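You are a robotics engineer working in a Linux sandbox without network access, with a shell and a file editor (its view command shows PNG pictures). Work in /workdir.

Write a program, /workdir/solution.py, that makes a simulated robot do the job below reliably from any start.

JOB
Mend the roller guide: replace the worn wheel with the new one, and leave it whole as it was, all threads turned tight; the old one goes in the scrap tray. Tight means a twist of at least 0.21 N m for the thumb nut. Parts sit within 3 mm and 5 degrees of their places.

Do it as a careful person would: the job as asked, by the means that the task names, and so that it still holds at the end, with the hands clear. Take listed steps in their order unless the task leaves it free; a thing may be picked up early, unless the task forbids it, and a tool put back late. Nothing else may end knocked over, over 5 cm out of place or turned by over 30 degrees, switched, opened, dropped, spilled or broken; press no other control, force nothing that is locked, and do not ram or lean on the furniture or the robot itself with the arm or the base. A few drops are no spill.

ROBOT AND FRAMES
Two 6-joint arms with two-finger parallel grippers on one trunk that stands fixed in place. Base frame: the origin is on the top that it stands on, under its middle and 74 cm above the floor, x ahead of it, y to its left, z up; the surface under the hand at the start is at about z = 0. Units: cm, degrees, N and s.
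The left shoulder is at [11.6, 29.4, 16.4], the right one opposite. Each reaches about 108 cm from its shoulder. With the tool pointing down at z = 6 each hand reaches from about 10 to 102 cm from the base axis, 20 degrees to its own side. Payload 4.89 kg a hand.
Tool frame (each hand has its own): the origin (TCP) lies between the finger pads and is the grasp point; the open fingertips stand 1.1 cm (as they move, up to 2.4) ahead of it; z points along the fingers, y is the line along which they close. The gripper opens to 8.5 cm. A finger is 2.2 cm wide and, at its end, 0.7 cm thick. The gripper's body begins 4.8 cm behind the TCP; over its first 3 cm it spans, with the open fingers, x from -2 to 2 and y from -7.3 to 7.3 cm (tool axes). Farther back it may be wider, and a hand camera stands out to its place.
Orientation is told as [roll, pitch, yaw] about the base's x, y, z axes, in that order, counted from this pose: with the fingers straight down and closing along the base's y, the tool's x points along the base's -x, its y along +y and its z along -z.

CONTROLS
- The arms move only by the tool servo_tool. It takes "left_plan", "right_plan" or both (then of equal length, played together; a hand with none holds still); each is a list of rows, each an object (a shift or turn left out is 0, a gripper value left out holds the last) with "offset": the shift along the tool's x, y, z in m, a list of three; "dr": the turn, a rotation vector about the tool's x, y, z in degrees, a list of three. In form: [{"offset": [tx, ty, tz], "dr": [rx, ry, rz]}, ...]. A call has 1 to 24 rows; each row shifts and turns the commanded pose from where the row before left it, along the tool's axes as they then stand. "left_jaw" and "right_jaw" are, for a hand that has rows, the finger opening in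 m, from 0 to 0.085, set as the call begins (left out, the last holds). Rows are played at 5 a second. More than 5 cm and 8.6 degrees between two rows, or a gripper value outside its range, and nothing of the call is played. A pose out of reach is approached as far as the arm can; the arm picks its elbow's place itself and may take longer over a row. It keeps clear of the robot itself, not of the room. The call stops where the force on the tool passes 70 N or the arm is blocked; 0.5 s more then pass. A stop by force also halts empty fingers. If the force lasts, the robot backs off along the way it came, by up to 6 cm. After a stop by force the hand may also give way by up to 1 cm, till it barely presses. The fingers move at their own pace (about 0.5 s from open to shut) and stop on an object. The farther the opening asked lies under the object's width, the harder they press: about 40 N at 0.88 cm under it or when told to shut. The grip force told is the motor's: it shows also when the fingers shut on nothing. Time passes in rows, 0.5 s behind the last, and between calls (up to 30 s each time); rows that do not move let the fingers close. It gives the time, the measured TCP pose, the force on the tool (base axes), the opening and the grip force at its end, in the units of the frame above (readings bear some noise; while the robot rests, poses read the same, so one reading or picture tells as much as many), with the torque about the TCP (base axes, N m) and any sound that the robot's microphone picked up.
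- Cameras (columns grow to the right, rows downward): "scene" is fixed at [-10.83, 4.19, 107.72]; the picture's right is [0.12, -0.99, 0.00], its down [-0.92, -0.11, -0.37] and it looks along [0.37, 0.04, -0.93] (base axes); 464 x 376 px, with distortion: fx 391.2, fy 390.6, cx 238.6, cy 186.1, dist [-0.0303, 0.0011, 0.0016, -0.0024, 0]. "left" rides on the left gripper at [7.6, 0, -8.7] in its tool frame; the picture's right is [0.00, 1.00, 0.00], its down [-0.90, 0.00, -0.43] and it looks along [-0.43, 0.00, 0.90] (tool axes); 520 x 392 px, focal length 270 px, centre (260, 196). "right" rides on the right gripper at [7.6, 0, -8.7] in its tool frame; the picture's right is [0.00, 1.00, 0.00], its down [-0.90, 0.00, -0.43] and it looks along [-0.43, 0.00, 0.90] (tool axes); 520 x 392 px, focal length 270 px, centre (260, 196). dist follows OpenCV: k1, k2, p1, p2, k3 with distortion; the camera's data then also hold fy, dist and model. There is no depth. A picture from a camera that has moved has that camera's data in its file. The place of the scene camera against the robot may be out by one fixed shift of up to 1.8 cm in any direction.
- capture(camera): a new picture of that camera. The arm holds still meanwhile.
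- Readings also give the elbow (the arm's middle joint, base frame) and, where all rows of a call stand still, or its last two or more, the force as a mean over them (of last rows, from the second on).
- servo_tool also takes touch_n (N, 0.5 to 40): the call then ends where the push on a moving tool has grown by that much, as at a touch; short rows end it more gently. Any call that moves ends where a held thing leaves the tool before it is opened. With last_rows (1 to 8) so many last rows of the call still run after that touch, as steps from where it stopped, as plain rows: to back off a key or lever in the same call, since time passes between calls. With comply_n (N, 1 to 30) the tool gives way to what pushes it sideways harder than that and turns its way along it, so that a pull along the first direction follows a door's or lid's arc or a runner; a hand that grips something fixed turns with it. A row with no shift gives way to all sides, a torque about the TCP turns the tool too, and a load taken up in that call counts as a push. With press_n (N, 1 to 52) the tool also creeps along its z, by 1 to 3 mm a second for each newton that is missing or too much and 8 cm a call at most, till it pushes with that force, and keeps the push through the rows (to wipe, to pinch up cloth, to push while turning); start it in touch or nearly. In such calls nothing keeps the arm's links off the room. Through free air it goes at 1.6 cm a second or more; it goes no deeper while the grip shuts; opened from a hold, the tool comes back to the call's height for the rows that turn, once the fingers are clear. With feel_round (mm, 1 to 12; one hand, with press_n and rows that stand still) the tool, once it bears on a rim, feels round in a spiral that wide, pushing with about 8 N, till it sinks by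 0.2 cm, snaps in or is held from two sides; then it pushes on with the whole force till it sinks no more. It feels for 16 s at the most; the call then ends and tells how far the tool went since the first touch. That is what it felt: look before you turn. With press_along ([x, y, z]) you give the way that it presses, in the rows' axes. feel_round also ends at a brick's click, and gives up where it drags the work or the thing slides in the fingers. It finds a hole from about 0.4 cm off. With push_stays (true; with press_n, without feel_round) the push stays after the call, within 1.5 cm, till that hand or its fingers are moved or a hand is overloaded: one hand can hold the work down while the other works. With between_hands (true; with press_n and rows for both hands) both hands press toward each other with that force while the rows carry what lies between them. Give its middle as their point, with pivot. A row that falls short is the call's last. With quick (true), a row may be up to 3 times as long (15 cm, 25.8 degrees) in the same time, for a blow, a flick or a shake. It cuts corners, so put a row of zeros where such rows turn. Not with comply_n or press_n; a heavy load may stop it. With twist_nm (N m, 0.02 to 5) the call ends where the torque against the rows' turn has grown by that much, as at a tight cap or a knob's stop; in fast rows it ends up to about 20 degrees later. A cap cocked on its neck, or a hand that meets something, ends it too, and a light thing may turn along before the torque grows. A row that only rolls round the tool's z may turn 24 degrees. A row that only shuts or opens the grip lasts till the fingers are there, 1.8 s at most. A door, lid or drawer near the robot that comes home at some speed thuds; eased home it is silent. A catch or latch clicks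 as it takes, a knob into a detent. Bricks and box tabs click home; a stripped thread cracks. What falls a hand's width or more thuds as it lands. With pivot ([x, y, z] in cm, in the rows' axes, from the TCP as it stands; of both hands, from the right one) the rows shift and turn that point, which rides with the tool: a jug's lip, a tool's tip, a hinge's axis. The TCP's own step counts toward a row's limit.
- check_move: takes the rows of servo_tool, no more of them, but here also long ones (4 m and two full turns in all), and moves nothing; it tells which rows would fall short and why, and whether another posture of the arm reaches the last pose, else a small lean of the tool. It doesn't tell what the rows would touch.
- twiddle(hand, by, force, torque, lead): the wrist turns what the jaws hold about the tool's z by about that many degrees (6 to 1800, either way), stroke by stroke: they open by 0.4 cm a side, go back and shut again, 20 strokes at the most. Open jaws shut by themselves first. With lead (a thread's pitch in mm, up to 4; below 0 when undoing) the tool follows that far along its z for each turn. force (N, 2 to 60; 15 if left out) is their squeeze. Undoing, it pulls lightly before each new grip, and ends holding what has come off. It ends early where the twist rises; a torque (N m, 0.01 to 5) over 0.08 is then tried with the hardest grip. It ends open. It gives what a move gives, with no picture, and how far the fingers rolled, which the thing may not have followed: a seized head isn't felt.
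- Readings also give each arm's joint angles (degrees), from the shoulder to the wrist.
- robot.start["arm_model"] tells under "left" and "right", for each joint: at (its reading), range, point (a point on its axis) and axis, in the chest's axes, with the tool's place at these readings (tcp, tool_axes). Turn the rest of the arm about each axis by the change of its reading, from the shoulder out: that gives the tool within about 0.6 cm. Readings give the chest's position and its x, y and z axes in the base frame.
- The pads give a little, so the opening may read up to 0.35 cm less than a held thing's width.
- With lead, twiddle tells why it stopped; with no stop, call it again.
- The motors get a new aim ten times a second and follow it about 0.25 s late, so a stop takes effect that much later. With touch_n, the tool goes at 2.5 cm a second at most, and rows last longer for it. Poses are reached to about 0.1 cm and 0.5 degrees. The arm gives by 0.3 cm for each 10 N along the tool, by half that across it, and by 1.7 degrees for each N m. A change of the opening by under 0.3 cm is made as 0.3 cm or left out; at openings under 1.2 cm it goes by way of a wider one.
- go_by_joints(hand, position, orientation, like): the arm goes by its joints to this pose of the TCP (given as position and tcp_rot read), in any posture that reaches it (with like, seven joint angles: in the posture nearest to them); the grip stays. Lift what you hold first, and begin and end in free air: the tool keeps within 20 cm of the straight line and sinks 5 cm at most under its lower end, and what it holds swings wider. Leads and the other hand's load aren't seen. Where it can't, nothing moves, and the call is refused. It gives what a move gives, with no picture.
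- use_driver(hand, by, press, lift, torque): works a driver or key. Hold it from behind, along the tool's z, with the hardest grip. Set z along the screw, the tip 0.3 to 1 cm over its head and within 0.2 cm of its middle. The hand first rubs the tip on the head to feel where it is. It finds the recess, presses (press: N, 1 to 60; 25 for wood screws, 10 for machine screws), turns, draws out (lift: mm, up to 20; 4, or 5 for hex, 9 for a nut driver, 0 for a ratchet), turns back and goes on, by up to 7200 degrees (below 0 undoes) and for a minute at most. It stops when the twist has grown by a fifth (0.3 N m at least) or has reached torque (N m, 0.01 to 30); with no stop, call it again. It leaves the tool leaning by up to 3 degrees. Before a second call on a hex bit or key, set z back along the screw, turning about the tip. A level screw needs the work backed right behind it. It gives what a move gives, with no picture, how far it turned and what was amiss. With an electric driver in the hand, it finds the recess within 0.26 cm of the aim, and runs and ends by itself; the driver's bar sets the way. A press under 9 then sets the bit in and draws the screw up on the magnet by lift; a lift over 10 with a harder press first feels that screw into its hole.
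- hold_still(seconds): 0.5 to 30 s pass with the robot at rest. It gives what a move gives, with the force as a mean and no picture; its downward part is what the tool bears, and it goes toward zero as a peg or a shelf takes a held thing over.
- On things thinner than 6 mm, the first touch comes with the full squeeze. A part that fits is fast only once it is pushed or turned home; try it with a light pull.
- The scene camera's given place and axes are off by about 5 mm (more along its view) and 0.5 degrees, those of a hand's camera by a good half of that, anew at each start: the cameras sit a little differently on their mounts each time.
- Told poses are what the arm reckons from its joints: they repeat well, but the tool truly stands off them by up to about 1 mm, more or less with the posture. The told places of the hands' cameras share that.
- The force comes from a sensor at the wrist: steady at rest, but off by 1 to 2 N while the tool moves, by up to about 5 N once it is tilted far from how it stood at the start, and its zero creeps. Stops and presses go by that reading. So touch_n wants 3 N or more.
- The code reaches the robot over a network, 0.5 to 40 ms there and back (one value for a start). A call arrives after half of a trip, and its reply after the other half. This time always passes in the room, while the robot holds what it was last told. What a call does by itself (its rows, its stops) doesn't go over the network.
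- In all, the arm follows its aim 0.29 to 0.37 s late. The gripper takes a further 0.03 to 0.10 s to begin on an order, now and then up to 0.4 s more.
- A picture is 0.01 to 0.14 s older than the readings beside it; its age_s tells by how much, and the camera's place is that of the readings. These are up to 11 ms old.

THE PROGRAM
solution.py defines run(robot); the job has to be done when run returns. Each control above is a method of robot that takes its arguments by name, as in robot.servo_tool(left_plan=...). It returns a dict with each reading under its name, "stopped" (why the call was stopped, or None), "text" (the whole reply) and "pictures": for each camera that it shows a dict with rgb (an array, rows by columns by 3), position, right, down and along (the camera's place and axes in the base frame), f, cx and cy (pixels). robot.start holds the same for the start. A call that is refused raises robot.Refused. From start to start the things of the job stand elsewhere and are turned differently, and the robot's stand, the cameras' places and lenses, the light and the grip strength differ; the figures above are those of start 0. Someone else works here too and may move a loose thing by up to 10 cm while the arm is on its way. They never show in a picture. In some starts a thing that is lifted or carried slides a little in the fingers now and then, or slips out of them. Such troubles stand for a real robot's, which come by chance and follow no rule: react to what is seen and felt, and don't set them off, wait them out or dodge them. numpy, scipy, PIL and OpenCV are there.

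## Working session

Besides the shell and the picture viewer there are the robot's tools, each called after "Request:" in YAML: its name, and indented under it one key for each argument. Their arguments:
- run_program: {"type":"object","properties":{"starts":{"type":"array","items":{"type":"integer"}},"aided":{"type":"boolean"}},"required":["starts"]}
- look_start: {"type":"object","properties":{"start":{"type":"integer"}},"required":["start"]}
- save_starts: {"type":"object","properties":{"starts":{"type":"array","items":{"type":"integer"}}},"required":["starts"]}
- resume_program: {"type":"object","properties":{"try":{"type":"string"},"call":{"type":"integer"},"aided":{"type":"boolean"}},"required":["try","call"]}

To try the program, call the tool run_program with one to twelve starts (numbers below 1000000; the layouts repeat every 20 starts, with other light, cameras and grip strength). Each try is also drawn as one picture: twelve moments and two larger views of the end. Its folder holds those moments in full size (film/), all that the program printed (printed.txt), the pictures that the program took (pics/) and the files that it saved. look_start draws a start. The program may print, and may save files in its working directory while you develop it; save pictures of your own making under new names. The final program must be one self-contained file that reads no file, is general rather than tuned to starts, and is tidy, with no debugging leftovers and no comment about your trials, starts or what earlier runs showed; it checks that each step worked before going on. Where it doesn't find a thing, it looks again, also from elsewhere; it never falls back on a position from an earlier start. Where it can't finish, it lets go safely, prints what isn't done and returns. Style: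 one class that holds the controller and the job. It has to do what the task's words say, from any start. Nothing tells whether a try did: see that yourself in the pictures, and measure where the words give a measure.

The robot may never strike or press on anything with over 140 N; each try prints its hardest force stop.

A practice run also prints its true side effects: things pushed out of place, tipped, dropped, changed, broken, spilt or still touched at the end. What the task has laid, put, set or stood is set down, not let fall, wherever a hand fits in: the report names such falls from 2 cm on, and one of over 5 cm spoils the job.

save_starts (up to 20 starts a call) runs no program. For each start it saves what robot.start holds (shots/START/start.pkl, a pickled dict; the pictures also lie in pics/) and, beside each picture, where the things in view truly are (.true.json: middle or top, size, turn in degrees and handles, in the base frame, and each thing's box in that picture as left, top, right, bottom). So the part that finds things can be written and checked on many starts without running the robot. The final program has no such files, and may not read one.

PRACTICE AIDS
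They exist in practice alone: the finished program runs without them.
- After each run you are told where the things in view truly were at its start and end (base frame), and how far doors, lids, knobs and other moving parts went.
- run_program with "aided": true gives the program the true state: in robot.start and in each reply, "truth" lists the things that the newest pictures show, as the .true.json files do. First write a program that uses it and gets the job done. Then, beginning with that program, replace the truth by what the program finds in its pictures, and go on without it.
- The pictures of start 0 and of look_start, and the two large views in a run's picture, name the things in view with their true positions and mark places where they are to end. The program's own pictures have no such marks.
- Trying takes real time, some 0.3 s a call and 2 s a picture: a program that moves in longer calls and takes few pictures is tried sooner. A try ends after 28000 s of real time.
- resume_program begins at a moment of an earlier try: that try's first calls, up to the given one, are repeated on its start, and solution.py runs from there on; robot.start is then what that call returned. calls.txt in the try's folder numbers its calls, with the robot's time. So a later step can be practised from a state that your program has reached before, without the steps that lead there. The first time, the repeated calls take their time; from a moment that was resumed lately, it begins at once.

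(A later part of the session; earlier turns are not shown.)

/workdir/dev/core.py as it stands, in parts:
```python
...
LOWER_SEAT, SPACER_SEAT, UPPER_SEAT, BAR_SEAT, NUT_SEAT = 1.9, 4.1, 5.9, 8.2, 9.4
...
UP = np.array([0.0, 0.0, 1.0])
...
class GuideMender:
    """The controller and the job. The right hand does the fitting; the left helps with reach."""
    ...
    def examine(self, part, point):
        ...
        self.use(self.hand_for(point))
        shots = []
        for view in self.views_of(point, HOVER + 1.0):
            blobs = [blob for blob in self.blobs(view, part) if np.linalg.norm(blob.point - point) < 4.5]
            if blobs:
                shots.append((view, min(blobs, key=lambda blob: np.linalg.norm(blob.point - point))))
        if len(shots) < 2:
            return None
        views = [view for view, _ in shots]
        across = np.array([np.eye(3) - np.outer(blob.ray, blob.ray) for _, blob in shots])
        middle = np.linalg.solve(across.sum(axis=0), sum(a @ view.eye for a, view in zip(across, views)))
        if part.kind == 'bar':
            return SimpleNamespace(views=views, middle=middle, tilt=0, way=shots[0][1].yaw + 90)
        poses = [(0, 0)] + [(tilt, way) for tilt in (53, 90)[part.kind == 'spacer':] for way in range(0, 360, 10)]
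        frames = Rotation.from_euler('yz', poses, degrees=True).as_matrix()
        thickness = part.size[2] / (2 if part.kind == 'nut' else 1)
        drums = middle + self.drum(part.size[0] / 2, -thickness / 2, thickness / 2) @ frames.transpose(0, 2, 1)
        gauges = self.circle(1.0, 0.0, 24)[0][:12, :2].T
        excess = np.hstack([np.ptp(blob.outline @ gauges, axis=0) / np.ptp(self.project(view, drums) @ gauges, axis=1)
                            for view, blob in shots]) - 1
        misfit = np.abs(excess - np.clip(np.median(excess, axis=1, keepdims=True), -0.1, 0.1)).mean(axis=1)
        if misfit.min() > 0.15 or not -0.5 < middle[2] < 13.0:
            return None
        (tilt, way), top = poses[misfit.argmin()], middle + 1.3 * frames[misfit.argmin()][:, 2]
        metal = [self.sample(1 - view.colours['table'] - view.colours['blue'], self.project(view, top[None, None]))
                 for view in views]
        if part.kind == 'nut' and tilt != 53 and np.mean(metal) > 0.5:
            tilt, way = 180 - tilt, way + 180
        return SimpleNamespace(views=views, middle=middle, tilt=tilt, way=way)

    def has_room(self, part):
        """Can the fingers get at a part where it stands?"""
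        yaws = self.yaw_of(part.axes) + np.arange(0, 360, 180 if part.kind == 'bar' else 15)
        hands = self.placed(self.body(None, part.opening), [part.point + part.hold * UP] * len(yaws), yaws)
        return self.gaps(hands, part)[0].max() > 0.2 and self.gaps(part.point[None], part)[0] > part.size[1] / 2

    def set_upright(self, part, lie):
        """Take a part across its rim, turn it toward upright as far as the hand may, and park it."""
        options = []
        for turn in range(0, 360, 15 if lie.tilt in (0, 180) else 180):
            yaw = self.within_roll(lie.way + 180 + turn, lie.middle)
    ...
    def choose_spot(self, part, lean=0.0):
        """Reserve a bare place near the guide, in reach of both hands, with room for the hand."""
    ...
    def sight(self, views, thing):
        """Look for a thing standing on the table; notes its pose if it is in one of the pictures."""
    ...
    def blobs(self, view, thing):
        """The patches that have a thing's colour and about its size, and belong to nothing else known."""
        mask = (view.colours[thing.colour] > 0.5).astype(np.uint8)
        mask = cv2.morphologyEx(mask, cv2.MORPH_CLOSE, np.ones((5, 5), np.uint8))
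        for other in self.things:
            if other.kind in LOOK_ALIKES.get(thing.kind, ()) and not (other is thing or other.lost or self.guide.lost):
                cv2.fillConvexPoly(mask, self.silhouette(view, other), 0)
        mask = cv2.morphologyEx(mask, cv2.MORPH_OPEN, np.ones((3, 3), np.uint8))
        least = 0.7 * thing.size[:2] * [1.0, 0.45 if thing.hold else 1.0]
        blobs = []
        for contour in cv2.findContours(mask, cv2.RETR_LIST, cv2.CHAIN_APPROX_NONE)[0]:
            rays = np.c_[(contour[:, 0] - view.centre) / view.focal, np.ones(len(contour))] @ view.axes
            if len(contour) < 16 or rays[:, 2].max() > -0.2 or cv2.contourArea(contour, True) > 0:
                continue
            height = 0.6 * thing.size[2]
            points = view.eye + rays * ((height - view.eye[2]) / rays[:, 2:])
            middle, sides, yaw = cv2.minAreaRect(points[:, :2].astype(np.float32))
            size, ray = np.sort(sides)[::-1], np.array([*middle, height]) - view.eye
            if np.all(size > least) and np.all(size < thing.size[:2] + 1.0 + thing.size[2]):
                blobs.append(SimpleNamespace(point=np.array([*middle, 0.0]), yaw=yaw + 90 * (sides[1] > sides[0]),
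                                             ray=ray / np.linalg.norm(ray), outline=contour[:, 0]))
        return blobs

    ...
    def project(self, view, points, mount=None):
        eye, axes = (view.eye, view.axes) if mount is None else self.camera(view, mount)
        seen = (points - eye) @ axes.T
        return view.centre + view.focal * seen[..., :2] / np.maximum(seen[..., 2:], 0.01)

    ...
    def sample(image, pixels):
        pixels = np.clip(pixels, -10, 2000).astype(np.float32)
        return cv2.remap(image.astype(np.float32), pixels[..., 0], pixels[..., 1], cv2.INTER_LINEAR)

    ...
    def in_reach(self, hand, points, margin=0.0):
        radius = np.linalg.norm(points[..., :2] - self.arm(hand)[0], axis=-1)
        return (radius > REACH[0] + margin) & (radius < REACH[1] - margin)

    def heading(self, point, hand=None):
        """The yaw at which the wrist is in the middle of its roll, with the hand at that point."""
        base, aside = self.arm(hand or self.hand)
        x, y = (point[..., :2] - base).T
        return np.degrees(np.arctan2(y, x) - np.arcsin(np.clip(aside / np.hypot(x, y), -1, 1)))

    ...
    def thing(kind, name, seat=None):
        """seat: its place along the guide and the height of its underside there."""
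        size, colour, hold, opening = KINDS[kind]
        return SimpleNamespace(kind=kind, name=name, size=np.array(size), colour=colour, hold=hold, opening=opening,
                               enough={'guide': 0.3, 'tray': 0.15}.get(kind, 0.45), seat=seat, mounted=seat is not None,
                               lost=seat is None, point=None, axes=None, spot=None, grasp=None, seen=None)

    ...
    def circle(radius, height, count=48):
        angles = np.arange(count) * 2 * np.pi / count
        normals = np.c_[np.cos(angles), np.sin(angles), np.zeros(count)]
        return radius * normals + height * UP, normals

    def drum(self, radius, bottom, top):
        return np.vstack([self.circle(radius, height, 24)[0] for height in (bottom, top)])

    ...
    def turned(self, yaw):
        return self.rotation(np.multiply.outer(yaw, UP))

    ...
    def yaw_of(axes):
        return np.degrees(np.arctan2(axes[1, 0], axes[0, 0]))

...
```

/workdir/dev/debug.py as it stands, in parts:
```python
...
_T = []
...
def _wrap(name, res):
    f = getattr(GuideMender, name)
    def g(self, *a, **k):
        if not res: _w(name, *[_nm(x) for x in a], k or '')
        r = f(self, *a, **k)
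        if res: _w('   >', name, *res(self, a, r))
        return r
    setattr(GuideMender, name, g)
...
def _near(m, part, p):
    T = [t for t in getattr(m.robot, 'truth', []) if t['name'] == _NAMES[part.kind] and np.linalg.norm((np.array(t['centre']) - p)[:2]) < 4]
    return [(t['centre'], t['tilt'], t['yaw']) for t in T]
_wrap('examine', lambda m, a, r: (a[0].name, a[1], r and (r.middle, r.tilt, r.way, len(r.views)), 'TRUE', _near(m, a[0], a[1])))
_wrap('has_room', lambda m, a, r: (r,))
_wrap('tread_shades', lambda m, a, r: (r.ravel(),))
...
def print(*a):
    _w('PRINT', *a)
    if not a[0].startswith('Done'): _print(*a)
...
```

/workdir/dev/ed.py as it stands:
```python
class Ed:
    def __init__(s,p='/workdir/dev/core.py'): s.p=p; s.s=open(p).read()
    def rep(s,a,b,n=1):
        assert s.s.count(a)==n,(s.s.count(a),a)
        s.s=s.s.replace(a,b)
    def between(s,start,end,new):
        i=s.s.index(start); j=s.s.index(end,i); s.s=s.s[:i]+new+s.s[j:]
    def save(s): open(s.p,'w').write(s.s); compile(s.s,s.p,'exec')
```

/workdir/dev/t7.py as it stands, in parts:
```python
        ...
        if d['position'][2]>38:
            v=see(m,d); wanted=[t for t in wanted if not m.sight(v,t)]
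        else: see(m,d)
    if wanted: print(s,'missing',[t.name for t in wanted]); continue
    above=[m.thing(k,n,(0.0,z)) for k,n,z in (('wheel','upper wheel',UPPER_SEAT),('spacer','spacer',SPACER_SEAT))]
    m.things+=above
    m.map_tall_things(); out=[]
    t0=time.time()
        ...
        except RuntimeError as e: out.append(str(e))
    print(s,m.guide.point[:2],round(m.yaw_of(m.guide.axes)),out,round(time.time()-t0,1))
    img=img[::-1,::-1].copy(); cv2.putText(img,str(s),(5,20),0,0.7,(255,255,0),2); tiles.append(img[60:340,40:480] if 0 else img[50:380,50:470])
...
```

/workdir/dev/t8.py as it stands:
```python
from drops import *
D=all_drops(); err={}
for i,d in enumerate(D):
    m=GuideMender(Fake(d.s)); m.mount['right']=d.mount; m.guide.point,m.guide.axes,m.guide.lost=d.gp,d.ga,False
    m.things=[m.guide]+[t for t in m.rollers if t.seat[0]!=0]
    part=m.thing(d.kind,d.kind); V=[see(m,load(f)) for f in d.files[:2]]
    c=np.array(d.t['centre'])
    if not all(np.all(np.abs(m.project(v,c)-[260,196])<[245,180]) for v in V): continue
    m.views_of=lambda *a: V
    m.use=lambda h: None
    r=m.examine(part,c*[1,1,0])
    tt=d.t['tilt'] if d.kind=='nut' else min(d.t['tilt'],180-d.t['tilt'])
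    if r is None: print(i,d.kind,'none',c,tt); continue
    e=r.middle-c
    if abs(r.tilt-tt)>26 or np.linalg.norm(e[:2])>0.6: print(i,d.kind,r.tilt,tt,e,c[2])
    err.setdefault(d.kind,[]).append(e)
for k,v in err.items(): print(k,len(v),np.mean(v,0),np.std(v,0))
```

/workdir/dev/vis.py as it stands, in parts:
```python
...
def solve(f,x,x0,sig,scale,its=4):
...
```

View /workdir/dev/m.png

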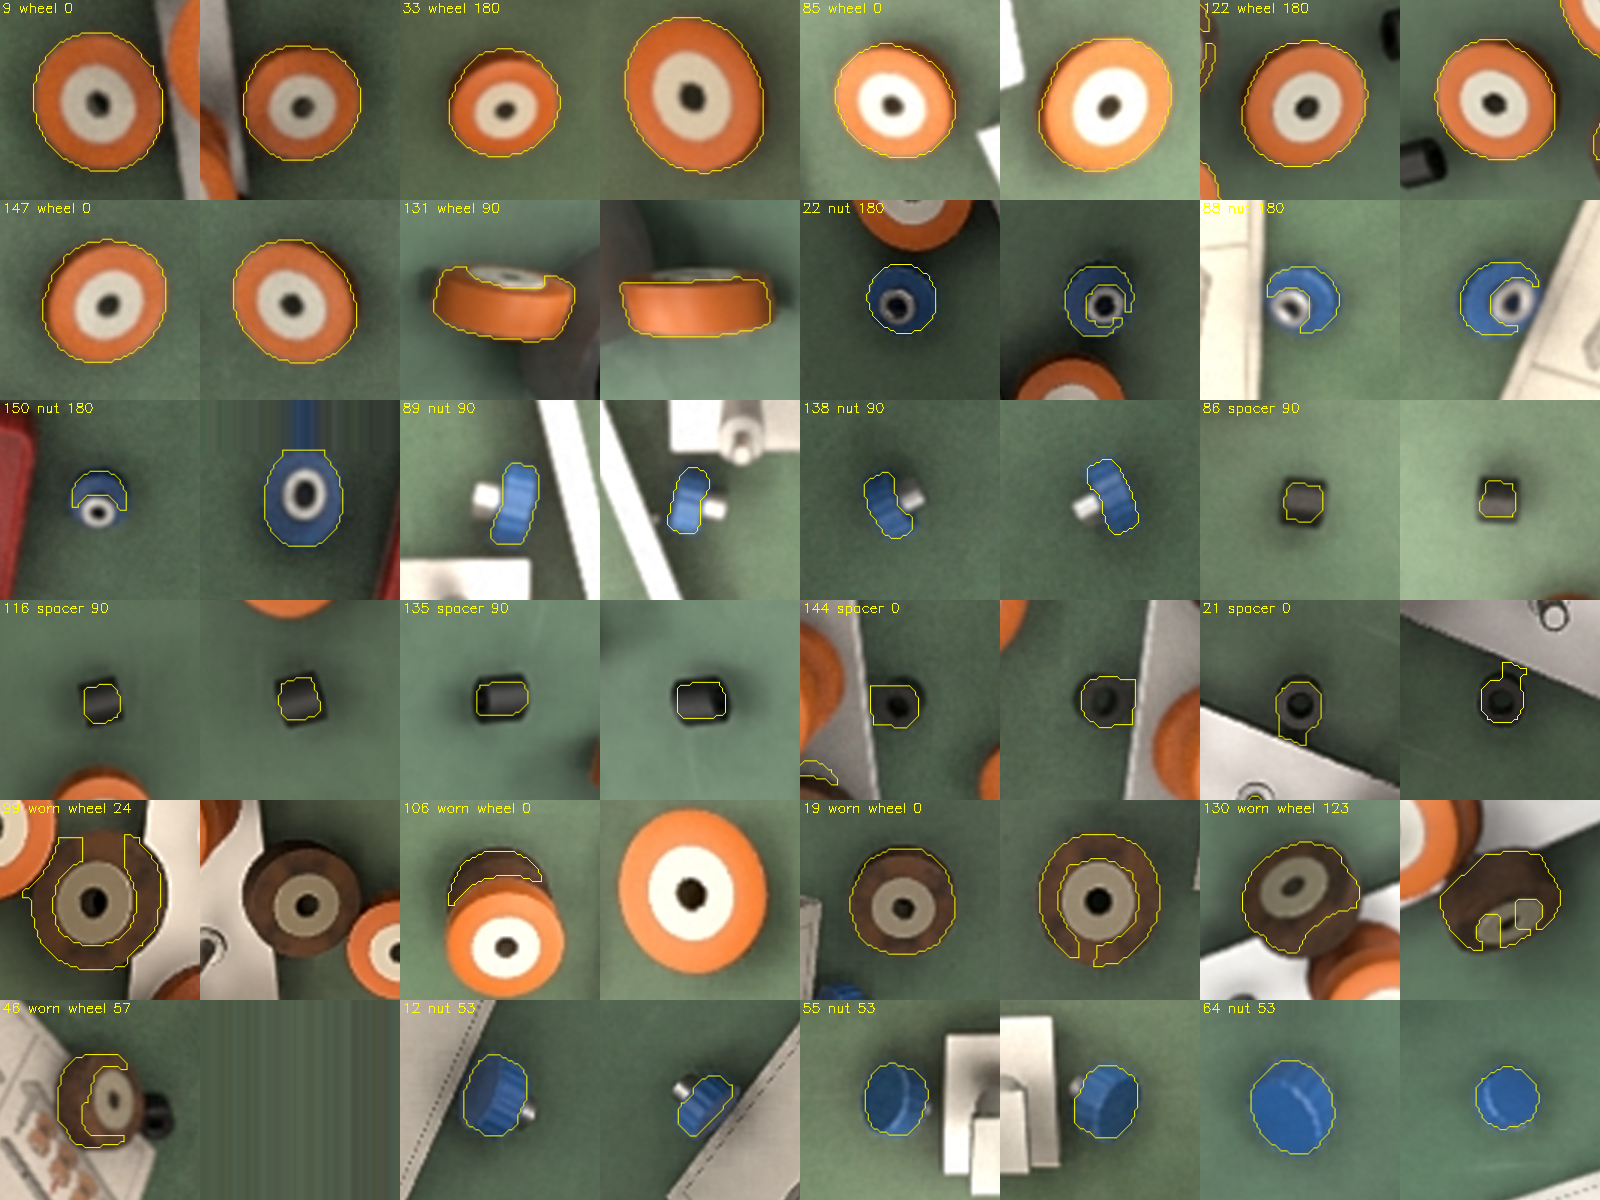

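```bash
cd /workdir/dev && python - <<'EOF'
from ed import Ed
e=Ed()
e.rep("""        mask = (view.colours[thing.colour] > 0.5).astype(np.uint8)
        mask = cv2.morphologyEx(mask, cv2.MORPH_CLOSE, np.ones((5, 5), np.uint8))
""","""        mask = (view.colours[thing.colour] > 0.5).astype(np.uint8)
""")
e.rep("""        mask = cv2.morphologyEx(mask, cv2.MORPH_OPEN, np.ones((3, 3), np.uint8))
        least""","""        for step, width in ((cv2.MORPH_OPEN, 3), (cv2.MORPH_CLOSE, 5)):
            mask = cv2.morphologyEx(mask, step, np.ones((width, width), np.uint8))
        least""")
e.rep("ray=ray / np.linalg.norm(ray), outline=contour[:, 0]))","length=size[0], ray=ray / np.linalg.norm(ray), outline=contour[:, 0]))")
e.between("        views = [view for view, _ in shots]\n","    def has_room",'''        views = [view for view, _ in shots]
        if part.kind == 'bar':
            whole = min((blob for _, blob in shots), key=lambda blob: abs(blob.length - part.size[0]))
            return SimpleNamespace(views=views, middle=whole.point + UP, tilt=0, way=whole.yaw + 90)
        across = np.array([np.eye(3) - np.outer(blob.ray, blob.ray) for _, blob in shots])
        middle = np.linalg.solve(across.sum(axis=0), sum(a @ view.eye for a, view in zip(across, views)))
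        tilt, way, misfit = self.resting_pose(part, middle, shots)
        if part.kind == 'nut' and self.shows_metal(views, middle + 1.3 * UP):
            tilt = 180
        elif part.kind == 'nut' and tilt == 90 and self.shows_metal(views, middle + self.turned(way)[:, 0] * 1.3):
            way += 180
        plausible = misfit < 0.15 and -1.0 < middle[2] < 13.0
        return SimpleNamespace(views=views, middle=middle, tilt=tilt, way=way) if plausible else None

    def resting_pose(self, part, middle, shots):
        """Of the ways in which a round part can rest, the one whose outlines are as wide as those seen."""
        poses = [(0, 0)] + [(tilt, way) for tilt in (53, 90)[part.kind == 'spacer':] for way in range(0, 360, 10)]
        frames = Rotation.from_euler('yz', poses, degrees=True).as_matrix()
        half = {'nut': 0.55, 'spacer': 0.9}.get(part.kind, 0.85)
        drums = middle + self.drum(part.size[0] / 2, -half, half) @ frames.transpose(0, 2, 1)
        gauges = self.circle(1.0, 0.0, 24)[0][:12, :2].T
        excess = np.hstack([np.ptp(blob.outline @ gauges, axis=0) / np.ptp(self.project(view, drums) @ gauges, axis=1)
                            for view, blob in shots]) - 1
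        misfit = np.abs(excess - np.clip(np.median(excess, axis=1, keepdims=True), -0.15, 0.1)).mean(axis=1)
        return (*poses[misfit.argmin()], misfit.min())

    def shows_metal(self, views, point):
        """Is a nut's bare boss at that point, rather than its blue knob or the table?"""
        return np.mean([self.sample(1 - view.colours['table'] - view.colours['blue'],
                                    self.project(view, point[None, None])) for view in views]) > 0.5

''')
e.save()
d=Ed('/workdir/dev/debug.py')
d.rep("_wrap('has_room'","""_wrap('resting_pose', lambda m, a, r: (r,))
_E = []
_ex = GuideMender.examine
def _examine(self, part, point):
    n = len(_T); r = _ex(self, part, point)
    _E.append((part.kind, point, [t[5] for t in _T[n:]], self.hand, dict(self.mount), _near(self, part, point),
               [t for t in self.things if t is not part]))
    _pk.dump(_E, open('exam.pkl', 'wb'))
    return r
GuideMender.examine = _examine
_wrap('has_room'""")
d.save()
s=open('t7.py').read()
s=s.replace("not m.sight(v,t)","not m.sight([v],t)").replace("""    above=[m.thing(k,n,(0.0,z)) for k,n,z in (('wheel','upper wheel',UPPER_SEAT),('spacer','spacer',SPACER_SEAT))]
    m.things+=above
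""","    above=m.rollers[3:5]\n").replace("    print(s,m.guide.point","    m.new.seat=(0,1.9); m.nuts[0].lost=True; m.nuts[0].point=np.array([0,0,0.]); m.choose_spot(m.nuts[0],55.0); out.append(('lean',m.nuts[0].spot[0][:2],round(m.nuts[0].spot[1])))\n    print(s,m.new.point[:2],m.tray.point[:2],round(m.yaw_of(m.tray.axes)),m.guide.point")
open('t7.py','w').write(s)
EOF
python t8.py | grep -v none; python t7.py; cd ..; cat dev/core.py dev/debug.py dev/exp_rec.py > solution.py && python -m py_compile solution.py && rm -rf __pycache__
```

```text
22 nut 0 180 [-0.1  -0.05 -0.19] 1.2
38 spacer 0 90 [ 0.18  0.26 -0.05] 1.1
43 spacer 90 0 [ 0.23  0.12 -0.93] 5.0
44 spacer 90 0 [ 0.2   0.07 -0.08] 5.0
45 spacer 90 0 [0.14 0.02 0.12] 5.0
68 spacer 90 0 [ 0.13  0.17 -1.19] 5.0
85 wheel 53 0 [0.07 0.14 0.89] 1.1
86 spacer 0 90 [-0.06  0.15 -0.02] 1.1
89 nut 90 90 [-0.58  0.17  0.52] 1.5
115 spacer 90 0 [ 0.14  0.28 -0.52] 5.0
116 spacer 0 90 [-0.07  0.08  0.25] 1.1
119 wheel 53 0 [-0.09  0.02  0.52] 1.1
122 wheel 53 0 [0.05 0.09 0.92] 1.1
126 bar 0 0 [ 0.22 -0.57  0.4 ] 0.6
131 wheel 90 90 [ 0.6  -0.13  1.18] 2.6
138 nut 90 90 [0.22 0.56 0.3 ] 1.5
143 spacer 90 0 [ 0.16  0.09 -0.62] 5.0
144 spacer 90 0 [0.13 0.04 0.84] 0.9
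147 wheel 53 0 [-0.01 -0.    0.68] 1.1
nut 41 [-0.01  0.04  0.26] [0.18 0.17 0.7 ]
bar 13 [ 0.03 -0.22  0.4 ] [0.1  0.26 0.  ]
wheel 39 [0.02 0.04 0.52] [0.12 0.07 0.31]
spacer 25 [0.04 0.08 0.15] [0.12 0.08 0.63]
worn wheel 9 [-0.01  0.03  0.06] [0.11 0.05 0.4 ]
0 [12.66 28.27] [ 19.78 -22.22] 87 [26.35  9.77] 90 ['bar(13,7)w19', 'wheel(36,-10)w11', 'spacer(18,-10)w16', 'nut(44,-11)w9', 'nut(34,-18)w3', ('lean', array([ 44.5, -15.5]), 18)] 0.4
2 [17.17 13.36] [ 32.69 -23.09] 58 [31.1   5.05] 90 ['bar(44,6)w-1', 'wheel(18,2)w15', 'spacer(18,-6)w10', 'nut(19,-14)w11', 'nut(40,25)w6', ('lean', array([ 11.5, -12.5]), 53)] 0.5
3 [27.29 29.55] [ 23.39 -25.99] 90 [31.34  4.88] 90 ['bar(44,6)w9', 'wheel(18,6)w15', 'spacer(18,-4)w13', 'nut(18,-11)w15', 'nut(19,16)w18', ('lean', array([ 37., -20.]), 15)] 0.5
5 [10.75 20.74] [ 10.3  -11.51] 89 [21.64  9.79] 90 ['bar(24,-17)w6', 'wheel(12,10)w8', 'spacer(20,-11)w7', 'nut(28,-23)w0', 'nut(32,31)w-8', ('lean', array([ 34., -32.]), -7)] 0.3
6 [41.24 11.43] [ 27.36 -15.88] 100 [31.09  9.91] 90 ['bar(18,10)w16', 'wheel(44,2)w12', 'spacer(44,-6)w15', 'nut(38,-11)w9', 'nut(34,34)w4', ('lean', array([ 43., -20.]), 13)] 0.5
8 [17.36 21.51] [ 41.  -21.4] 117 [31.54  9.84] 90 ['bar(14,8)w19', 'wheel(43,6)w8', 'spacer(22,10)w15', 'nut(43,-4)w15', 'nut(34,34)w2', ('lean', array([13. , -6.5]), 57)] 0.4
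9 [36.93 26.66] [ 21.05 -29.13] 115 [26.7   4.76] 90 ['bar(13,10)w12', 'wheel(13,-12)w12', 'spacer(26,-17)w5', 'nut(20,-16)w10', 'nut(19,16)w8', ('lean', array([46., 28.]), 51)] 0.4
10 [15.67  6.17] [ 40.4  -22.73] 105 [26.58  9.94] 90 ['bar(25,-16)w5', 'wheel(16,-5)w11', 'spacer(12,13)w15', 'nut(44,-5)w9', 'nut(34,30)w-3', ('lean', array([ 28., -23.]), 13)] 0.4
12 [33.07  8.95] [ 28.47 -31.64] 101 [20.91 -0.29] 90 ['bar(37,-16)w14', 'wheel(30,20)w2', 'spacer(12,-11)w13', 'nut(46,-17)w7', 'nut(12,13)w17', ('lean', array([ 46., -20.]), 12)] 0.4
13 [37.98 13.51] [ 12.41 -22.68] 145 [26.67  4.86] 90 ['bar(13,10)w18', 'wheel(38,-5)w13', 'spacer(36,4)w8', 'nut(26,-17)w4', 'nut(34,25)w2', ('lean', array([ 29.5, -21.5]), 16)] 0.4
16 [25.26 16.56] [ 30.99 -33.74] 112 [31.91 -5.24] 90 ['bar(18,-5)w12', 'wheel(36,19)w2', 'spacer(24,-5)w14', 'nut(42,-20)w14', 'nut(31,26)w7', ('lean', array([43. , 26.5]), 52)] 0.4
18 [15.83 -1.52] [ 19.21 -30.67] 93 [26.48 -0.17] 90 ['bar(40,1)w0', 'wheel(13,10)w18', 'spacer(13,-10)w15', 'nut(34,-22)w4', 'nut(34,20)w7', ('lean', array([41.5, 26.5]), 53)] 0.4
```

```bash
cd /workdir/dev && python - <<'EOF'
from ed import Ed
e=Ed()
e.rep("""                      & self.in_reach('left', cells, 2.0) & self.in_reach('right', cells, 2.0)]
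""","""                      & self.in_reach('left', cells, 2.0) & self.in_reach('right', cells, 2.0)]
        if lean:
            cells = cells[self.in_reach(self.hand, cells + 22.0 * self.turned(self.heading(cells))[:, :, 0])]
""")
e.save()
EOF
cd ..; cat dev/core.py dev/debug.py dev/exp_rec.py > solution.py && python -m py_compile solution.py && rm -rf __pycache__
```

```text
(no output)
```

Request:
run_program:
  starts: [0,2,4,5,7,9,12,13,14,17]
  aided: true

```text
start 0: the program ran to its end; ended at 1862 s after 1270 calls; force stops 0; side effects: none; picture: runs/013_start0/film.png
truly, at the start (base frame, cm): wheel middle [26.5, 17.4, 3.0], turned -90.0 degrees; wheel middle [26.5, 17.4, 7.0], turned -90.0 degrees; wheel middle [26.5, 10.0, 7.0], turned -90.0 degrees; wheel middle [26.5, 2.6, 3.0], turned -90.0 degrees; wheel middle [26.5, 2.6, 7.0], turned -90.0 degrees; tie bar middle [26.5, 10.0, 8.8], turned -90.0 degrees; thumb nut middle [26.5, 23.2, 10.6], turned -90.0 degrees; thumb nut middle [26.5, -3.2, 10.6], turned -90.0 degrees; worn wheel middle [26.5, 10.0, 3.0], turned -90.0 degrees; scrap top [19.8, -21.6, 0.4], turned -93.0 degrees; leaflet middle [48.3, 18.3, 13.3], turned -75.0 degrees; guide base middle [26.5, 10.0, 5.1], turned -90.0 degrees
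truly, at the end (base frame, cm): wheel middle [26.5, 17.4, 3.0], turned -90.0 degrees; wheel middle [26.5, 17.4, 7.0], turned -90.0 degrees; wheel middle [11.4, 29.1, 1.1], turned 11.0 degrees; black spacer middle [31.2, -20.4, 0.9], turned 106.0 degrees; wheel middle [15.7, 4.6, 1.1], turned -158.0 degrees; wheel middle [26.4, 2.6, 3.0], turned -90.0 degrees; wheel middle [26.5, 2.6, 7.0], turned -90.0 degrees; tie bar middle [11.7, 11.6, 0.6], turned -97.0 degrees; thumb nut middle [9.1, 17.4, 1.5], turned -68.0 degrees; thumb nut middle [42.0, -23.2, 1.2], turned -26.0 degrees; worn wheel middle [34.2, -30.7, 1.1], turned 40.0 degrees; scrap top [19.8, -21.6, 0.4], turned -93.0 degrees; scrap tray middle [19.8, -21.6, 1.8], turned -93.0 degrees; tape measure middle [64.0, -42.0, 3.3], turned -70.0 degrees; guide base middle [26.5, 10.0, 5.1], turned -90.0 degrees
With the thumb nut 2: the fingers did not get it.
With the thumb nut 2: the fingers did not get it.
With the thumb nut 2: the fingers did not get it.
With the thumb nut 2: the fingers did not get it.
With the thumb nut 2: the fingers did not get it.
With the thumb nut 2: the fingers did not get it.
With the thumb nut 2: the fingers did not get it.
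With the spacer: the fingers did not get it.
With the spacer: the fingers did not get it.

start 2: the program ran to its end; ended at 2512 s after 1524 calls; force stops 0; side effects: none; picture: runs/013_start2/film.png
truly, at the start (base frame, cm): wheel middle [31.5, 12.4, 3.0], turned -90.0 degrees; wheel middle [31.5, 12.4, 7.0], turned -90.0 degrees; wheel middle [17.6, 13.4, 1.1], turned 179.0 degrees; wheel middle [31.5, 5.0, 7.0], turned -90.0 degrees; wheel middle [31.5, -2.4, 3.0], turned -90.0 degrees; wheel middle [31.5, -2.4, 7.0], turned -90.0 degrees; tie bar middle [31.5, 5.0, 8.8], turned -90.0 degrees; thumb nut middle [31.5, 18.2, 10.6], turned -90.0 degrees; thumb nut middle [31.5, -8.2, 10.6], turned -90.0 degrees; worn wheel middle [31.5, 5.0, 3.0], turned -90.0 degrees; scrap top [32.8, -23.5, 0.4], turned -122.0 degrees; leaflet middle [62.5, -2.3, 13.3], turned -105.0 degrees; tape measure middle [69.0, -47.0, 3.3], turned -70.0 degrees; scrap tray middle [32.8, -23.5, 1.8], turned -122.0 degrees; guide base middle [31.5, 5.0, 5.1], turned -90.0 degrees
truly, at the end (base frame, cm): wheel middle [31.4, 12.4, 3.0], turned -90.0 degrees; wheel middle [31.5, 12.4, 7.0], turned -90.0 degrees; wheel middle [17.4, 13.2, 1.1], turned 179.0 degrees; black spacer middle [12.0, -6.7, 0.9], turned -109.0 degrees; wheel middle [45.4, 6.3, 1.1], turned 30.0 degrees; wheel middle [31.5, -2.4, 3.0], turned -90.0 degrees; black spacer middle [31.5, -2.4, 5.0], turned -90.0 degrees; wheel middle [31.5, -2.4, 7.0], turned -90.0 degrees; tie bar middle [22.1, 6.6, 0.6], turned -89.0 degrees; thumb nut middle [32.3, 29.8, 1.3], turned 25.0 degrees; thumb nut middle [10.7, -13.3, 1.2], turned 178.0 degrees; worn wheel middle [20.6, -17.5, 1.1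], turned -149.0 degrees; scrap top [32.8, -23.5, 0.4], turned -122.0 degrees; scrap tray middle [32.8, -23.5, 1.8], turned -122.0 degrees; guide base middle [31.4, 5.0, 5.1], turned -90.0 degrees; leaflet middle [62.5, -2.3, 13.3], turned -105.0 degrees
With the spacer: the fingers met something.
With the spacer: the fingers met something.
With the spacer: the fingers met something.
With the spacer: the fingers met something.

start 4: the program ran to its end; ended at 1249 s after 782 calls; force stops 0; side effects: none; picture: runs/013_start4/film.png
truly, at the start (base frame, cm): wheel middle [26.5, 12.4, 3.0], turned -90.0 degrees; wheel middle [26.5, 12.4, 7.0], turned -90.0 degrees; wheel middle [21.6, 28.9, 1.1], turned 87.0 degrees; wheel middle [26.5, 5.0, 7.0], turned -90.0 degrees; wheel middle [26.5, -2.4, 3.0], turned -90.0 degrees; wheel middle [26.5, -2.4, 7.0], turned -90.0 degrees; tie bar middle [26.5, 5.0, 8.8], turned -90.0 degrees; thumb nut middle [26.5, 18.2, 10.6], turned -90.0 degrees; thumb nut middle [26.5, -8.2, 10.6], turned -90.0 degrees; worn wheel middle [26.5, 5.0, 3.0], turned -90.0 degrees; scrap top [36.3, -23.5, 0.4], turned -91.0 degrees; leaflet middle [58.5, -3.5, 13.3], turned -89.0 degrees; scrap tray middle [36.3, -23.5, 1.8], turned -91.0 degrees; guide base middle [26.5, 5.0, 5.1], turned -90.0 degrees
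truly, at the end (base frame, cm): wheel middle [26.5, 12.4, 3.0], turned -90.0 degrees; wheel middle [26.4, 12.4, 7.0], turned -90.0 degrees; wheel middle [21.6, 28.9, 1.1], turned 87.0 degrees; black spacer middle [26.5, 5.0, 5.0], turned -90.0 degrees; wheel middle [26.5, 5.0, 7.0], turned -90.0 degrees; wheel middle [26.5, -2.4, 3.0], turned -90.0 degrees; black spacer middle [26.5, -2.4, 5.0], turned -90.0 degrees; wheel middle [26.5, -2.4, 7.0], turned -90.0 degrees; tie bar middle [26.5, 5.0, 8.8], turned -90.0 degrees; thumb nut middle [6.4, 29.6, 1.2], turned -75.0 degrees; worn wheel middle [26.5, 5.0, 3.0], turned -90.0 degrees; scrap top [36.3, -23.5, 0.4], turned -91.0 degrees
With the thumb nut 1: the fingers did not get it.
With the thumb nut 1: the fingers did not get it.
With the thumb nut 1: the fingers did not get it.
With the thumb nut 1: the fingers did not get it.
With the thumb nut 1: the fingers did not get it.
With the thumb nut 1: the fingers did not get it.
With the thumb nut 1: the fingers did not get it.
With the thumb nut 2: the fingers met something.
            ~~~~~~~~~~~~~~~~~~~~~^^^^^^^^^^^^^^^^^^^^^^^^^^^^^^^^^^^^^^^^^^^^^^^^^^^^^^^^^^^^
  File "solution.py", line 1218, in g
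    st = f(**k)
           ~~~~~~~~~~~~^^
Refused: row 1 steps farther than a row can; nothing moved

start 5: the program ran to its end; ended at 1234 s after 795 calls; force stops 0; side effects: lg high1 is still touched; picture: runs/013_start5/film.png
truly, at the start (base frame, cm): wheel middle [21.5, 17.4, 3.0], turned -90.0 degrees; wheel middle [21.5, 17.4, 7.0], turned -90.0 degrees; wheel middle [21.5, 10.0, 7.0], turned -90.0 degrees; wheel middle [21.5, 2.6, 3.0], turned -90.0 degrees; wheel middle [21.5, 2.6, 7.0], turned -90.0 degrees; tie bar middle [21.5, 10.0, 8.8], turned -90.0 degrees; thumb nut middle [21.5, 23.2, 10.6], turned -90.0 degrees; thumb nut middle [21.5, -3.2, 10.6], turned -90.0 degrees; worn wheel middle [21.5, 10.0, 3.0], turned -90.0 degrees; scrap top [10.6, -12.1, 0.4], turned -90.0 degrees; leaflet middle [43.6, 1.3, 13.3], turned -97.0 degrees
truly, at the end (base frame, cm): wheel middle [21.5, 17.4, 3.0], turned -90.0 degrees; wheel middle [21.5, 17.4, 7.0], turned -90.0 degrees; wheel middle [-2.2, 19.7, 1.1], turned -89.0 degrees; wheel middle [14.1, 13.3, 14.2], turned 152.0 degrees; wheel middle [21.5, 2.6, 3.0], turned -90.0 degrees; wheel middle [21.5, 2.6, 7.0], turned -90.0 degrees; tie bar middle [6.0, 10.3, 0.6], turned -91.0 degrees; thumb nut middle [32.5, 31.8, 1.3], turned 42.0 degrees; thumb nut middle [43.2, -28.1, 1.3], turned 170.0 degrees; worn wheel middle [21.5, 10.0, 3.0], turned -90.0 degrees; scrap top [6.0, -13.5, 0.4], turned -63.0 degrees; guide base middle [21.5, 10.0, 5.1], turned -90.0 degrees; scrap tray middle [6.0, -13.5, 1.8], turned -63.0 degrees; leaflet middle [43.6, 1.3, 13.3], turned -97.0 degrees
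With the thumb nut 1: the fingers did not get it.
With the thumb nut 1: the fingers did not get it.
With the tie bar: the hand does not get to its place.
With the tie bar: the hand does not get to its place.
With the tie bar: the fingers did not get it.
With the tie bar: the hand does not get to its place.
With the tie bar: the hand does not get to its place.
With the tie bar: the hand does not get to its place.
With the tie bar: the hand does not get to its place.
With the tie bar: the hand does not get to its place.
With the tie bar: the hand does not get to its place.
 "solution.py", line 1249, in g
    r = f(self, *a, **k)
  File "solution.py", line 252, in park
    self.choose_spot(part, lean)
    ~~~~~~~~~~~~~~~~^^^^^^^^^^^^
  File "solution.py", line 1249, in g
    r = f(self, *a, **k)
  File "solution.py", line 656, in choose_spot
    raise RuntimeError(f'there is no free place for the {part.name}')
RuntimeError: there is no free place for the upper wheel

start 7: the program ran to its end; ended at 664 s after 388 calls; force stops 0; side effects: lg nut0 is still touched; picture: runs/013_start7/film.png
truly, at the start (base frame, cm): wheel middle [31.5, 12.4, 3.0], turned -90.0 degrees; wheel middle [31.5, 12.4, 7.0], turned -90.0 degrees; wheel middle [42.5, 22.4, 1.1], turned 74.0 degrees; wheel middle [31.5, 5.0, 7.0], turned -90.0 degrees; wheel middle [31.5, -2.4, 3.0], turned -90.0 degrees; wheel middle [31.5, -2.4, 7.0], turned -90.0 degrees; tie bar middle [31.5, 5.0, 8.8], turned -90.0 degrees; thumb nut middle [31.5, 18.2, 10.6], turned -90.0 degrees; thumb nut middle [31.5, -8.2, 10.6], turned -90.0 degrees; worn wheel middle [31.5, 5.0, 3.0], turned -90.0 degrees; scrap top [33.4, -24.2, 0.4], turned -69.0 degrees; leaflet middle [55.3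, -4.2, 13.3], turned -93.0 degrees; tape measure middle [69.0, -47.0, 3.3], turned -70.0 degrees; scrap tray middle [33.4, -24.2, 1.8], turned -69.0 degrees; guide base middle [31.5, 5.0, 5.1], turned -90.0 degrees
truly, at the end (base frame, cm): wheel middle [31.5, 12.4, 3.0], turned -90.0 degrees; wheel middle [31.5, 12.4, 7.0], turned -90.0 degrees; wheel middle [42.5, 22.4, 1.1], turned 74.0 degrees; wheel middle [31.5, 5.0, 7.0], turned -90.0 degrees; wheel middle [31.5, -2.4, 3.0], turned -90.0 degrees; wheel middle [31.5, -2.4, 7.0], turned -90.0 degrees; tie bar middle [31.5, 5.0, 8.8], turned -90.0 degrees; thumb nut middle [38.8, 19.3, 14.5], turned -91.0 degrees; thumb nut middle [11.1, -15.0, 1.5], turned 142.0 degrees; worn wheel middle [31.5, 5.0, 3.0], turned -90.0 degrees; scrap top [33.4, -24.2, 0.4], turned -69.0 degrees; guide base middle [31.5, 5.0, 5.1], turned -90.0 degrees; leaflet middle [55.3, -4.2, 13.3], turned -93.0 degrees
With the thumb nut 1: it slipped out of the fingers.
With the thumb nut 1: the fingers did not get it.
With the thumb nut 1: the fingers did not get it.
With the thumb nut 1: the fingers did not get it.
With the thumb nut 1: the fingers did not get it.
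With the thumb nut 1: the fingers did not get it.
With the thumb nut 1: the fingers did not get it.
 "solution.py", line 1249, in g
    r = f(self, *a, **k)
  File "solution.py", line 252, in park
    self.choose_spot(part, lean)
    ~~~~~~~~~~~~~~~~^^^^^^^^^^^^
  File "solution.py", line 1249, in g
    r = f(self, *a, **k)
  File "solution.py", line 656, in choose_spot
    raise RuntimeError(f'there is no free place for the {part.name}')
RuntimeError: there is no free place for the thumb nut 2

start 9: the program ran to its end; ended at 659 s after 425 calls; force stops 0; side effects: lg high1 is still touched; picture: runs/013_start9/film.png
truly, at the start (base frame, cm): wheel middle [26.5, 12.4, 3.0], turned -90.0 degrees; wheel middle [26.5, 12.4, 7.0], turned -90.0 degrees; wheel middle [37.0, 27.0, 1.1], turned 0.0 degrees; wheel middle [26.5, 5.0, 7.0], turned -90.0 degrees; wheel middle [26.5, -2.4, 3.0], turned -90.0 degrees; wheel middle [26.5, -2.4, 7.0], turned -90.0 degrees; tie bar middle [26.5, 5.0, 8.8], turned -90.0 degrees; thumb nut middle [26.5, 18.2, 10.6], turned -90.0 degrees; thumb nut middle [26.5, -8.2, 10.6], turned -90.0 degrees; worn wheel middle [26.5, 5.0, 3.0], turned -90.0 degrees; scrap top [20.5, -28.8, 0.4], turned -66.0 degrees; leaflet middle [48.1, -4.4, 13.3], turned -99.0 degrees; tape measure middle [64.0, -47.0, 3.3], turned -70.0 degrees; scrap tray middle [20.5, -28.8, 1.8], turned -66.0 degrees
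truly, at the end (base frame, cm): wheel middle [26.4, 12.4, 3.0], turned -90.0 degrees; wheel middle [26.4, 12.4, 7.0], turned -89.0 degrees; wheel middle [37.0, 27.0, 1.1], turned 0.0 degrees; wheel middle [19.6, 3.9, 14.3], turned -135.0 degrees; wheel middle [26.4, -2.4, 3.0], turned -90.0 degrees; wheel middle [26.5, -2.4, 7.0], turned -90.0 degrees; tie bar middle [15.5, 4.9, 0.6], turned -86.0 degrees; thumb nut middle [46.4, 28.4, 1.2], turned -93.0 degrees; scrap top [20.5, -28.8, 0.4], turned -66.0 degrees; guide base middle [26.4, 5.0, 5.1], turned -90.0 degrees; leaflet middle [48.1, -4.4, 13.3], turned -99.0 degrees; scrap tray middle [20.5, -28.8, 1.8], turned -66.0 degrees
 "solution.py", line 1249, in g
    r = f(self, *a, **k)
  File "solution.py", line 252, in park
    self.choose_spot(part, lean)
    ~~~~~~~~~~~~~~~~^^^^^^^^^^^^
  File "solution.py", line 1249, in g
    r = f(self, *a, **k)
  File "solution.py", line 656, in choose_spot
    raise RuntimeError(f'there is no free place for the {part.name}')
RuntimeError: there is no free place for the upper wheel

start 12: the program ran to its end; ended at 1846 s after 1154 calls; force stops 0; side effects: lg worn is still touched; picture: runs/013_start12/film.png
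truly, at the start (base frame, cm): wheel middle [21.5, 7.4, 3.0], turned -90.0 degrees; wheel middle [21.5, 7.4, 7.0], turned -90.0 degrees; wheel middle [33.5, 9.1, 1.1], turned -22.0 degrees; wheel middle [21.5, 0.0, 7.0], turned -90.0 degrees; wheel middle [21.5, -7.4, 3.0], turned -90.0 degrees; wheel middle [21.5, -7.4, 7.0], turned -90.0 degrees; tie bar middle [21.5, 0.0, 8.8], turned -90.0 degrees; thumb nut middle [21.5, 13.2, 10.6], turned -90.0 degrees; thumb nut middle [21.5, -13.2, 10.6], turned -90.0 degrees; worn wheel middle [21.5, 0.0, 3.0], turned -90.0 degrees; scrap top [28.8, -30.8, 0.4], turned -78.0 degrees; leaflet middle [51.6, 11.1, 13.3], turned -91.0 degrees; scrap tray middle [28.8, -30.8, 1.8], turned -78.0 degrees; tape measure middle [59.0, -52.0, 3.3], turned -70.0 degrees; guide base middle [21.5, 0.0, 5.1], turned -90.0 degrees
truly, at the end (base frame, cm): 
With the thumb nut 1: the fingers did not get it.
With the thumb nut 1: the fingers did not get it.
With the thumb nut 1: the fingers did not get it.
With the thumb nut 1: the fingers did not get it.
With the thumb nut 1: the fingers did not get it.
With the thumb nut 1: the fingers did not get it.
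With the thumb nut 1: the fingers did not get it.
With the spacer: the hand does not get to its place.
With the spacer: the fingers met something.
e "solution.py", line 1249, in g
    r = f(self, *a, **k)
  File "solution.py", line 252, in park
    self.choose_spot(part, lean)
    ~~~~~~~~~~~~~~~~^^^^^^^^^^^^
  File "solution.py", line 1249, in g
    r = f(self, *a, **k)
  File "solution.py", line 656, in choose_spot
    raise RuntimeError(f'there is no free place for the {part.name}')
RuntimeError: there is no free place for the worn wheel

start 13: the program ran to its end; ended at 2626 s after 1764 calls; force stops 0; side effects: none; picture: runs/013_start13/film.png
truly, at the start (base frame, cm): wheel middle [26.5, 12.4, 3.0], turned -90.0 degrees; wheel middle [26.5, 12.4, 7.0], turned -90.0 degrees; wheel middle [37.9, 13.7, 1.1], turned -136.0 degrees; wheel middle [26.5, 5.0, 7.0], turned -90.0 degrees; wheel middle [26.5, -2.4, 3.0], turned -90.0 degrees; wheel middle [26.5, -2.4, 7.0], turned -90.0 degrees; tie bar middle [26.5, 5.0, 8.8], turned -90.0 degrees; thumb nut middle [26.5, 18.2, 10.6], turned -90.0 degrees; thumb nut middle [26.5, -8.2, 10.6], turned -90.0 degrees; worn wheel middle [26.5, 5.0, 3.0], turned -90.0 degrees; scrap top [14.3, -23.2, 0.4], turned -123.0 degrees; leaflet middle [55.4, 14.5, 13.3], turned -85.0 degrees; tape measure middle [64.0, -47.0, 3.3], turned -70.0 degrees; guide base middle [26.5, 5.0, 5.1], turned -90.0 degrees
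truly, at the end (base frame, cm): wheel middle [26.6, 12.4, 3.0], turned -90.0 degrees; wheel middle [26.6, 12.4, 7.0], turned -90.0 degrees; wheel middle [37.9, 13.7, 1.1], turned -136.0 degrees; black spacer middle [31.0, 5.1, 0.9], turned 142.0 degrees; wheel middle [17.0, 7.2, 1.1], turned -101.0 degrees; wheel middle [26.5, -2.4, 3.0], turned -90.0 degrees; wheel middle [26.5, -2.5, 7.0], turned -90.0 degrees; tie bar middle [11.9, 5.1, 0.6], turned -90.0 degrees; thumb nut middle [29.9, -27.5, 1.5], turned 93.0 degrees; thumb nut middle [37.3, -20.3, 1.2], turned 2.0 degrees; worn wheel middle [41.4, -28.0, 1.1], turned 103.0 degrees; scrap top [14.3, -23.2, 0.4], turned -123.0 degrees; tape measure middle [64.0, -47.0, 3.3], turned -70.0 degrees; scrap tray middle [14.3, -23.2, 1.8], turned -123.0 degrees; guide base middle [26.5, 5.0, 5.1], turned -90.0 degrees; leaflet middle [55.4, 14.5, 13.3], turned -85.0 degrees
With the thumb nut 2: the fingers did not get it.
With the thumb nut 2: the fingers did not get it.
With the thumb nut 2: the fingers did not get it.
With the thumb nut 2: the fingers did not get it.
With the thumb nut 2: the fingers did not get it.
With the thumb nut 2: the fingers did not get it.
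With the thumb nut 2: the fingers did not get it.
With the spacer: the fingers did not get it.
With the spacer: the fingers did not get it.
With the spacer: it slipped out of the fingers.
With the spacer: the fingers did not get it.
With the spacer: the fingers did not get it.
With the spacer: the fingers did not get it.
With the spacer: the fingers did not get it.
With the spacer: the fingers did not get it.
With the spacer: the fingers did not get it.
With the spacer: the fingers did not get it.
With the spacer: the fingers did not get it.
With the spacer: the fingers did not get it.

start 14: the program ran to its end; ended at 2438 s after 1581 calls; force stops 1, the hardest at 85 N; side effects: none; picture: runs/013_start14/film.png
truly, at the start (base frame, cm): wheel middle [26.5, 17.4, 3.0], turned -90.0 degrees; black spacer middle [26.5, 17.4, 5.0], turned -90.0 degrees; wheel middle [26.5, 17.4, 7.0], turned -90.0 degrees; wheel middle [17.5, 32.6, 1.1], turned -85.0 degrees; black spacer middle [26.5, 10.0, 5.0], turned -90.0 degrees; wheel middle [26.5, 10.0, 7.0], turned -90.0 degrees; wheel middle [26.5, 2.6, 3.0], turned -90.0 degrees; black spacer middle [26.5, 2.6, 5.0], turned -90.0 degrees; wheel middle [26.5, 2.6, 7.0], turned -90.0 degrees; tie bar middle [26.5, 10.0, 8.8], turned -90.0 degrees; thumb nut middle [26.5, 23.2, 10.6], turned -90.0 degrees; thumb nut middle [26.5, -3.2, 10.6], turned -90.0 degrees; worn wheel middle [26.5, 10.0, 3.0], turned -90.0 degrees; scrap top [30.1, -16.0, 0.4], turned -86.0 degrees; leaflet middle [54.6, 22.5, 13.3], turned -94.0 degrees; guide base middle [26.5, 10.0, 5.1], turned -90.0 degrees
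truly, at the end (base frame, cm): wheel middle [26.5, 17.4, 3.0], turned -90.0 degrees; black spacer middle [26.5, 17.4, 5.0], turned -90.0 degrees; wheel middle [26.5, 17.4, 7.0], turned -90.0 degrees; wheel middle [17.5, 32.6, 1.1], turned -85.0 degrees; black spacer middle [26.5, 10.0, 5.0], turned -90.0 degrees; wheel middle [26.5, 10.0, 7.0], turned -90.0 degrees; wheel middle [26.5, 2.6, 3.0], turned -90.0 degrees; black spacer middle [26.5, 2.6, 5.0], turned -90.0 degrees; wheel middle [26.5, 2.6, 7.0], turned -90.0 degrees; tie bar middle [22.3, 10.5, 1.4], turned -90.0 degrees; thumb nut middle [45.2, -20.3, 1.2], turned 22.0 degrees; thumb nut middle [44.6, -8.1, 1.2], turned 109.0 degrees; worn wheel middle [26.5, 10.0, 3.0], turned -90.0 degrees; scrap top [30.1, -16.0, 0.4], turned -86.0 degrees; guide base middle [26.5, 10.0, 5.1], turned -90.0 degrees
With the thumb nut 1: the fingers met something.
With the thumb nut 1: the fingers met something.
With the thumb nut 1: the fingers met something.
With the thumb nut 1: the fingers met something.
With the thumb nut 1: the fingers met something.
With the thumb nut 1: the fingers met something.
With the thumb nut 2: the fingers did not get it.
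With the tie bar: the arm stopped (stopped in row 3 (right hand): the force on the tool passed its limit at 85 N (the readings are from after the stop); the commanded pose is now the measured one).
            ~~~~~~~~~~~~~~~~~~~~~^^^^^^^^^^^^^^^^^^^^^^^^^^^^^^^^^^^^^^^^^^^^^^^^^^^^^^^^^^^^
  File "solution.py", line 1218, in g
    st = f(**k)
           ~~~~~~~~~~~~^^
Refused: row 1 steps farther than a row can; nothing moved

start 17: the program ran to its end; ended at 1741 s after 1140 calls; force stops 0; side effects: none; picture: runs/013_start17/film.png
truly, at the start (base frame, cm): wheel middle [31.5, 7.4, 3.0], turned -90.0 degrees; wheel middle [31.5, 7.4, 7.0], turned -90.0 degrees; wheel middle [30.5, 28.4, 1.1], turned -68.0 degrees; wheel middle [31.5, 0.0, 7.0], turned -90.0 degrees; wheel middle [31.5, -7.4, 3.0], turned -90.0 degrees; black spacer middle [31.5, -7.4, 5.0], turned -90.0 degrees; wheel middle [31.5, -7.4, 7.0], turned -90.0 degrees; tie bar middle [31.5, 0.0, 8.8], turned -90.0 degrees; thumb nut middle [31.5, 13.2, 10.6], turned -90.0 degrees; thumb nut middle [31.5, -13.2, 10.6], turned -90.0 degrees; worn wheel middle [31.5, 0.0, 3.0], turned -90.0 degrees; scrap top [25.1, -31.6, 0.4], turned -83.0 degrees; leaflet middle [62.7, 13.3, 13.3], turned -80.0 degrees; guide base middle [31.5, 0.0, 5.1], turned -90.0 degrees; tape measure middle [69.0, -52.0, 3.3], turned -70.0 degrees
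truly, at the end (base frame, cm): 
With the thumb nut 1: the fingers did not get it.
```

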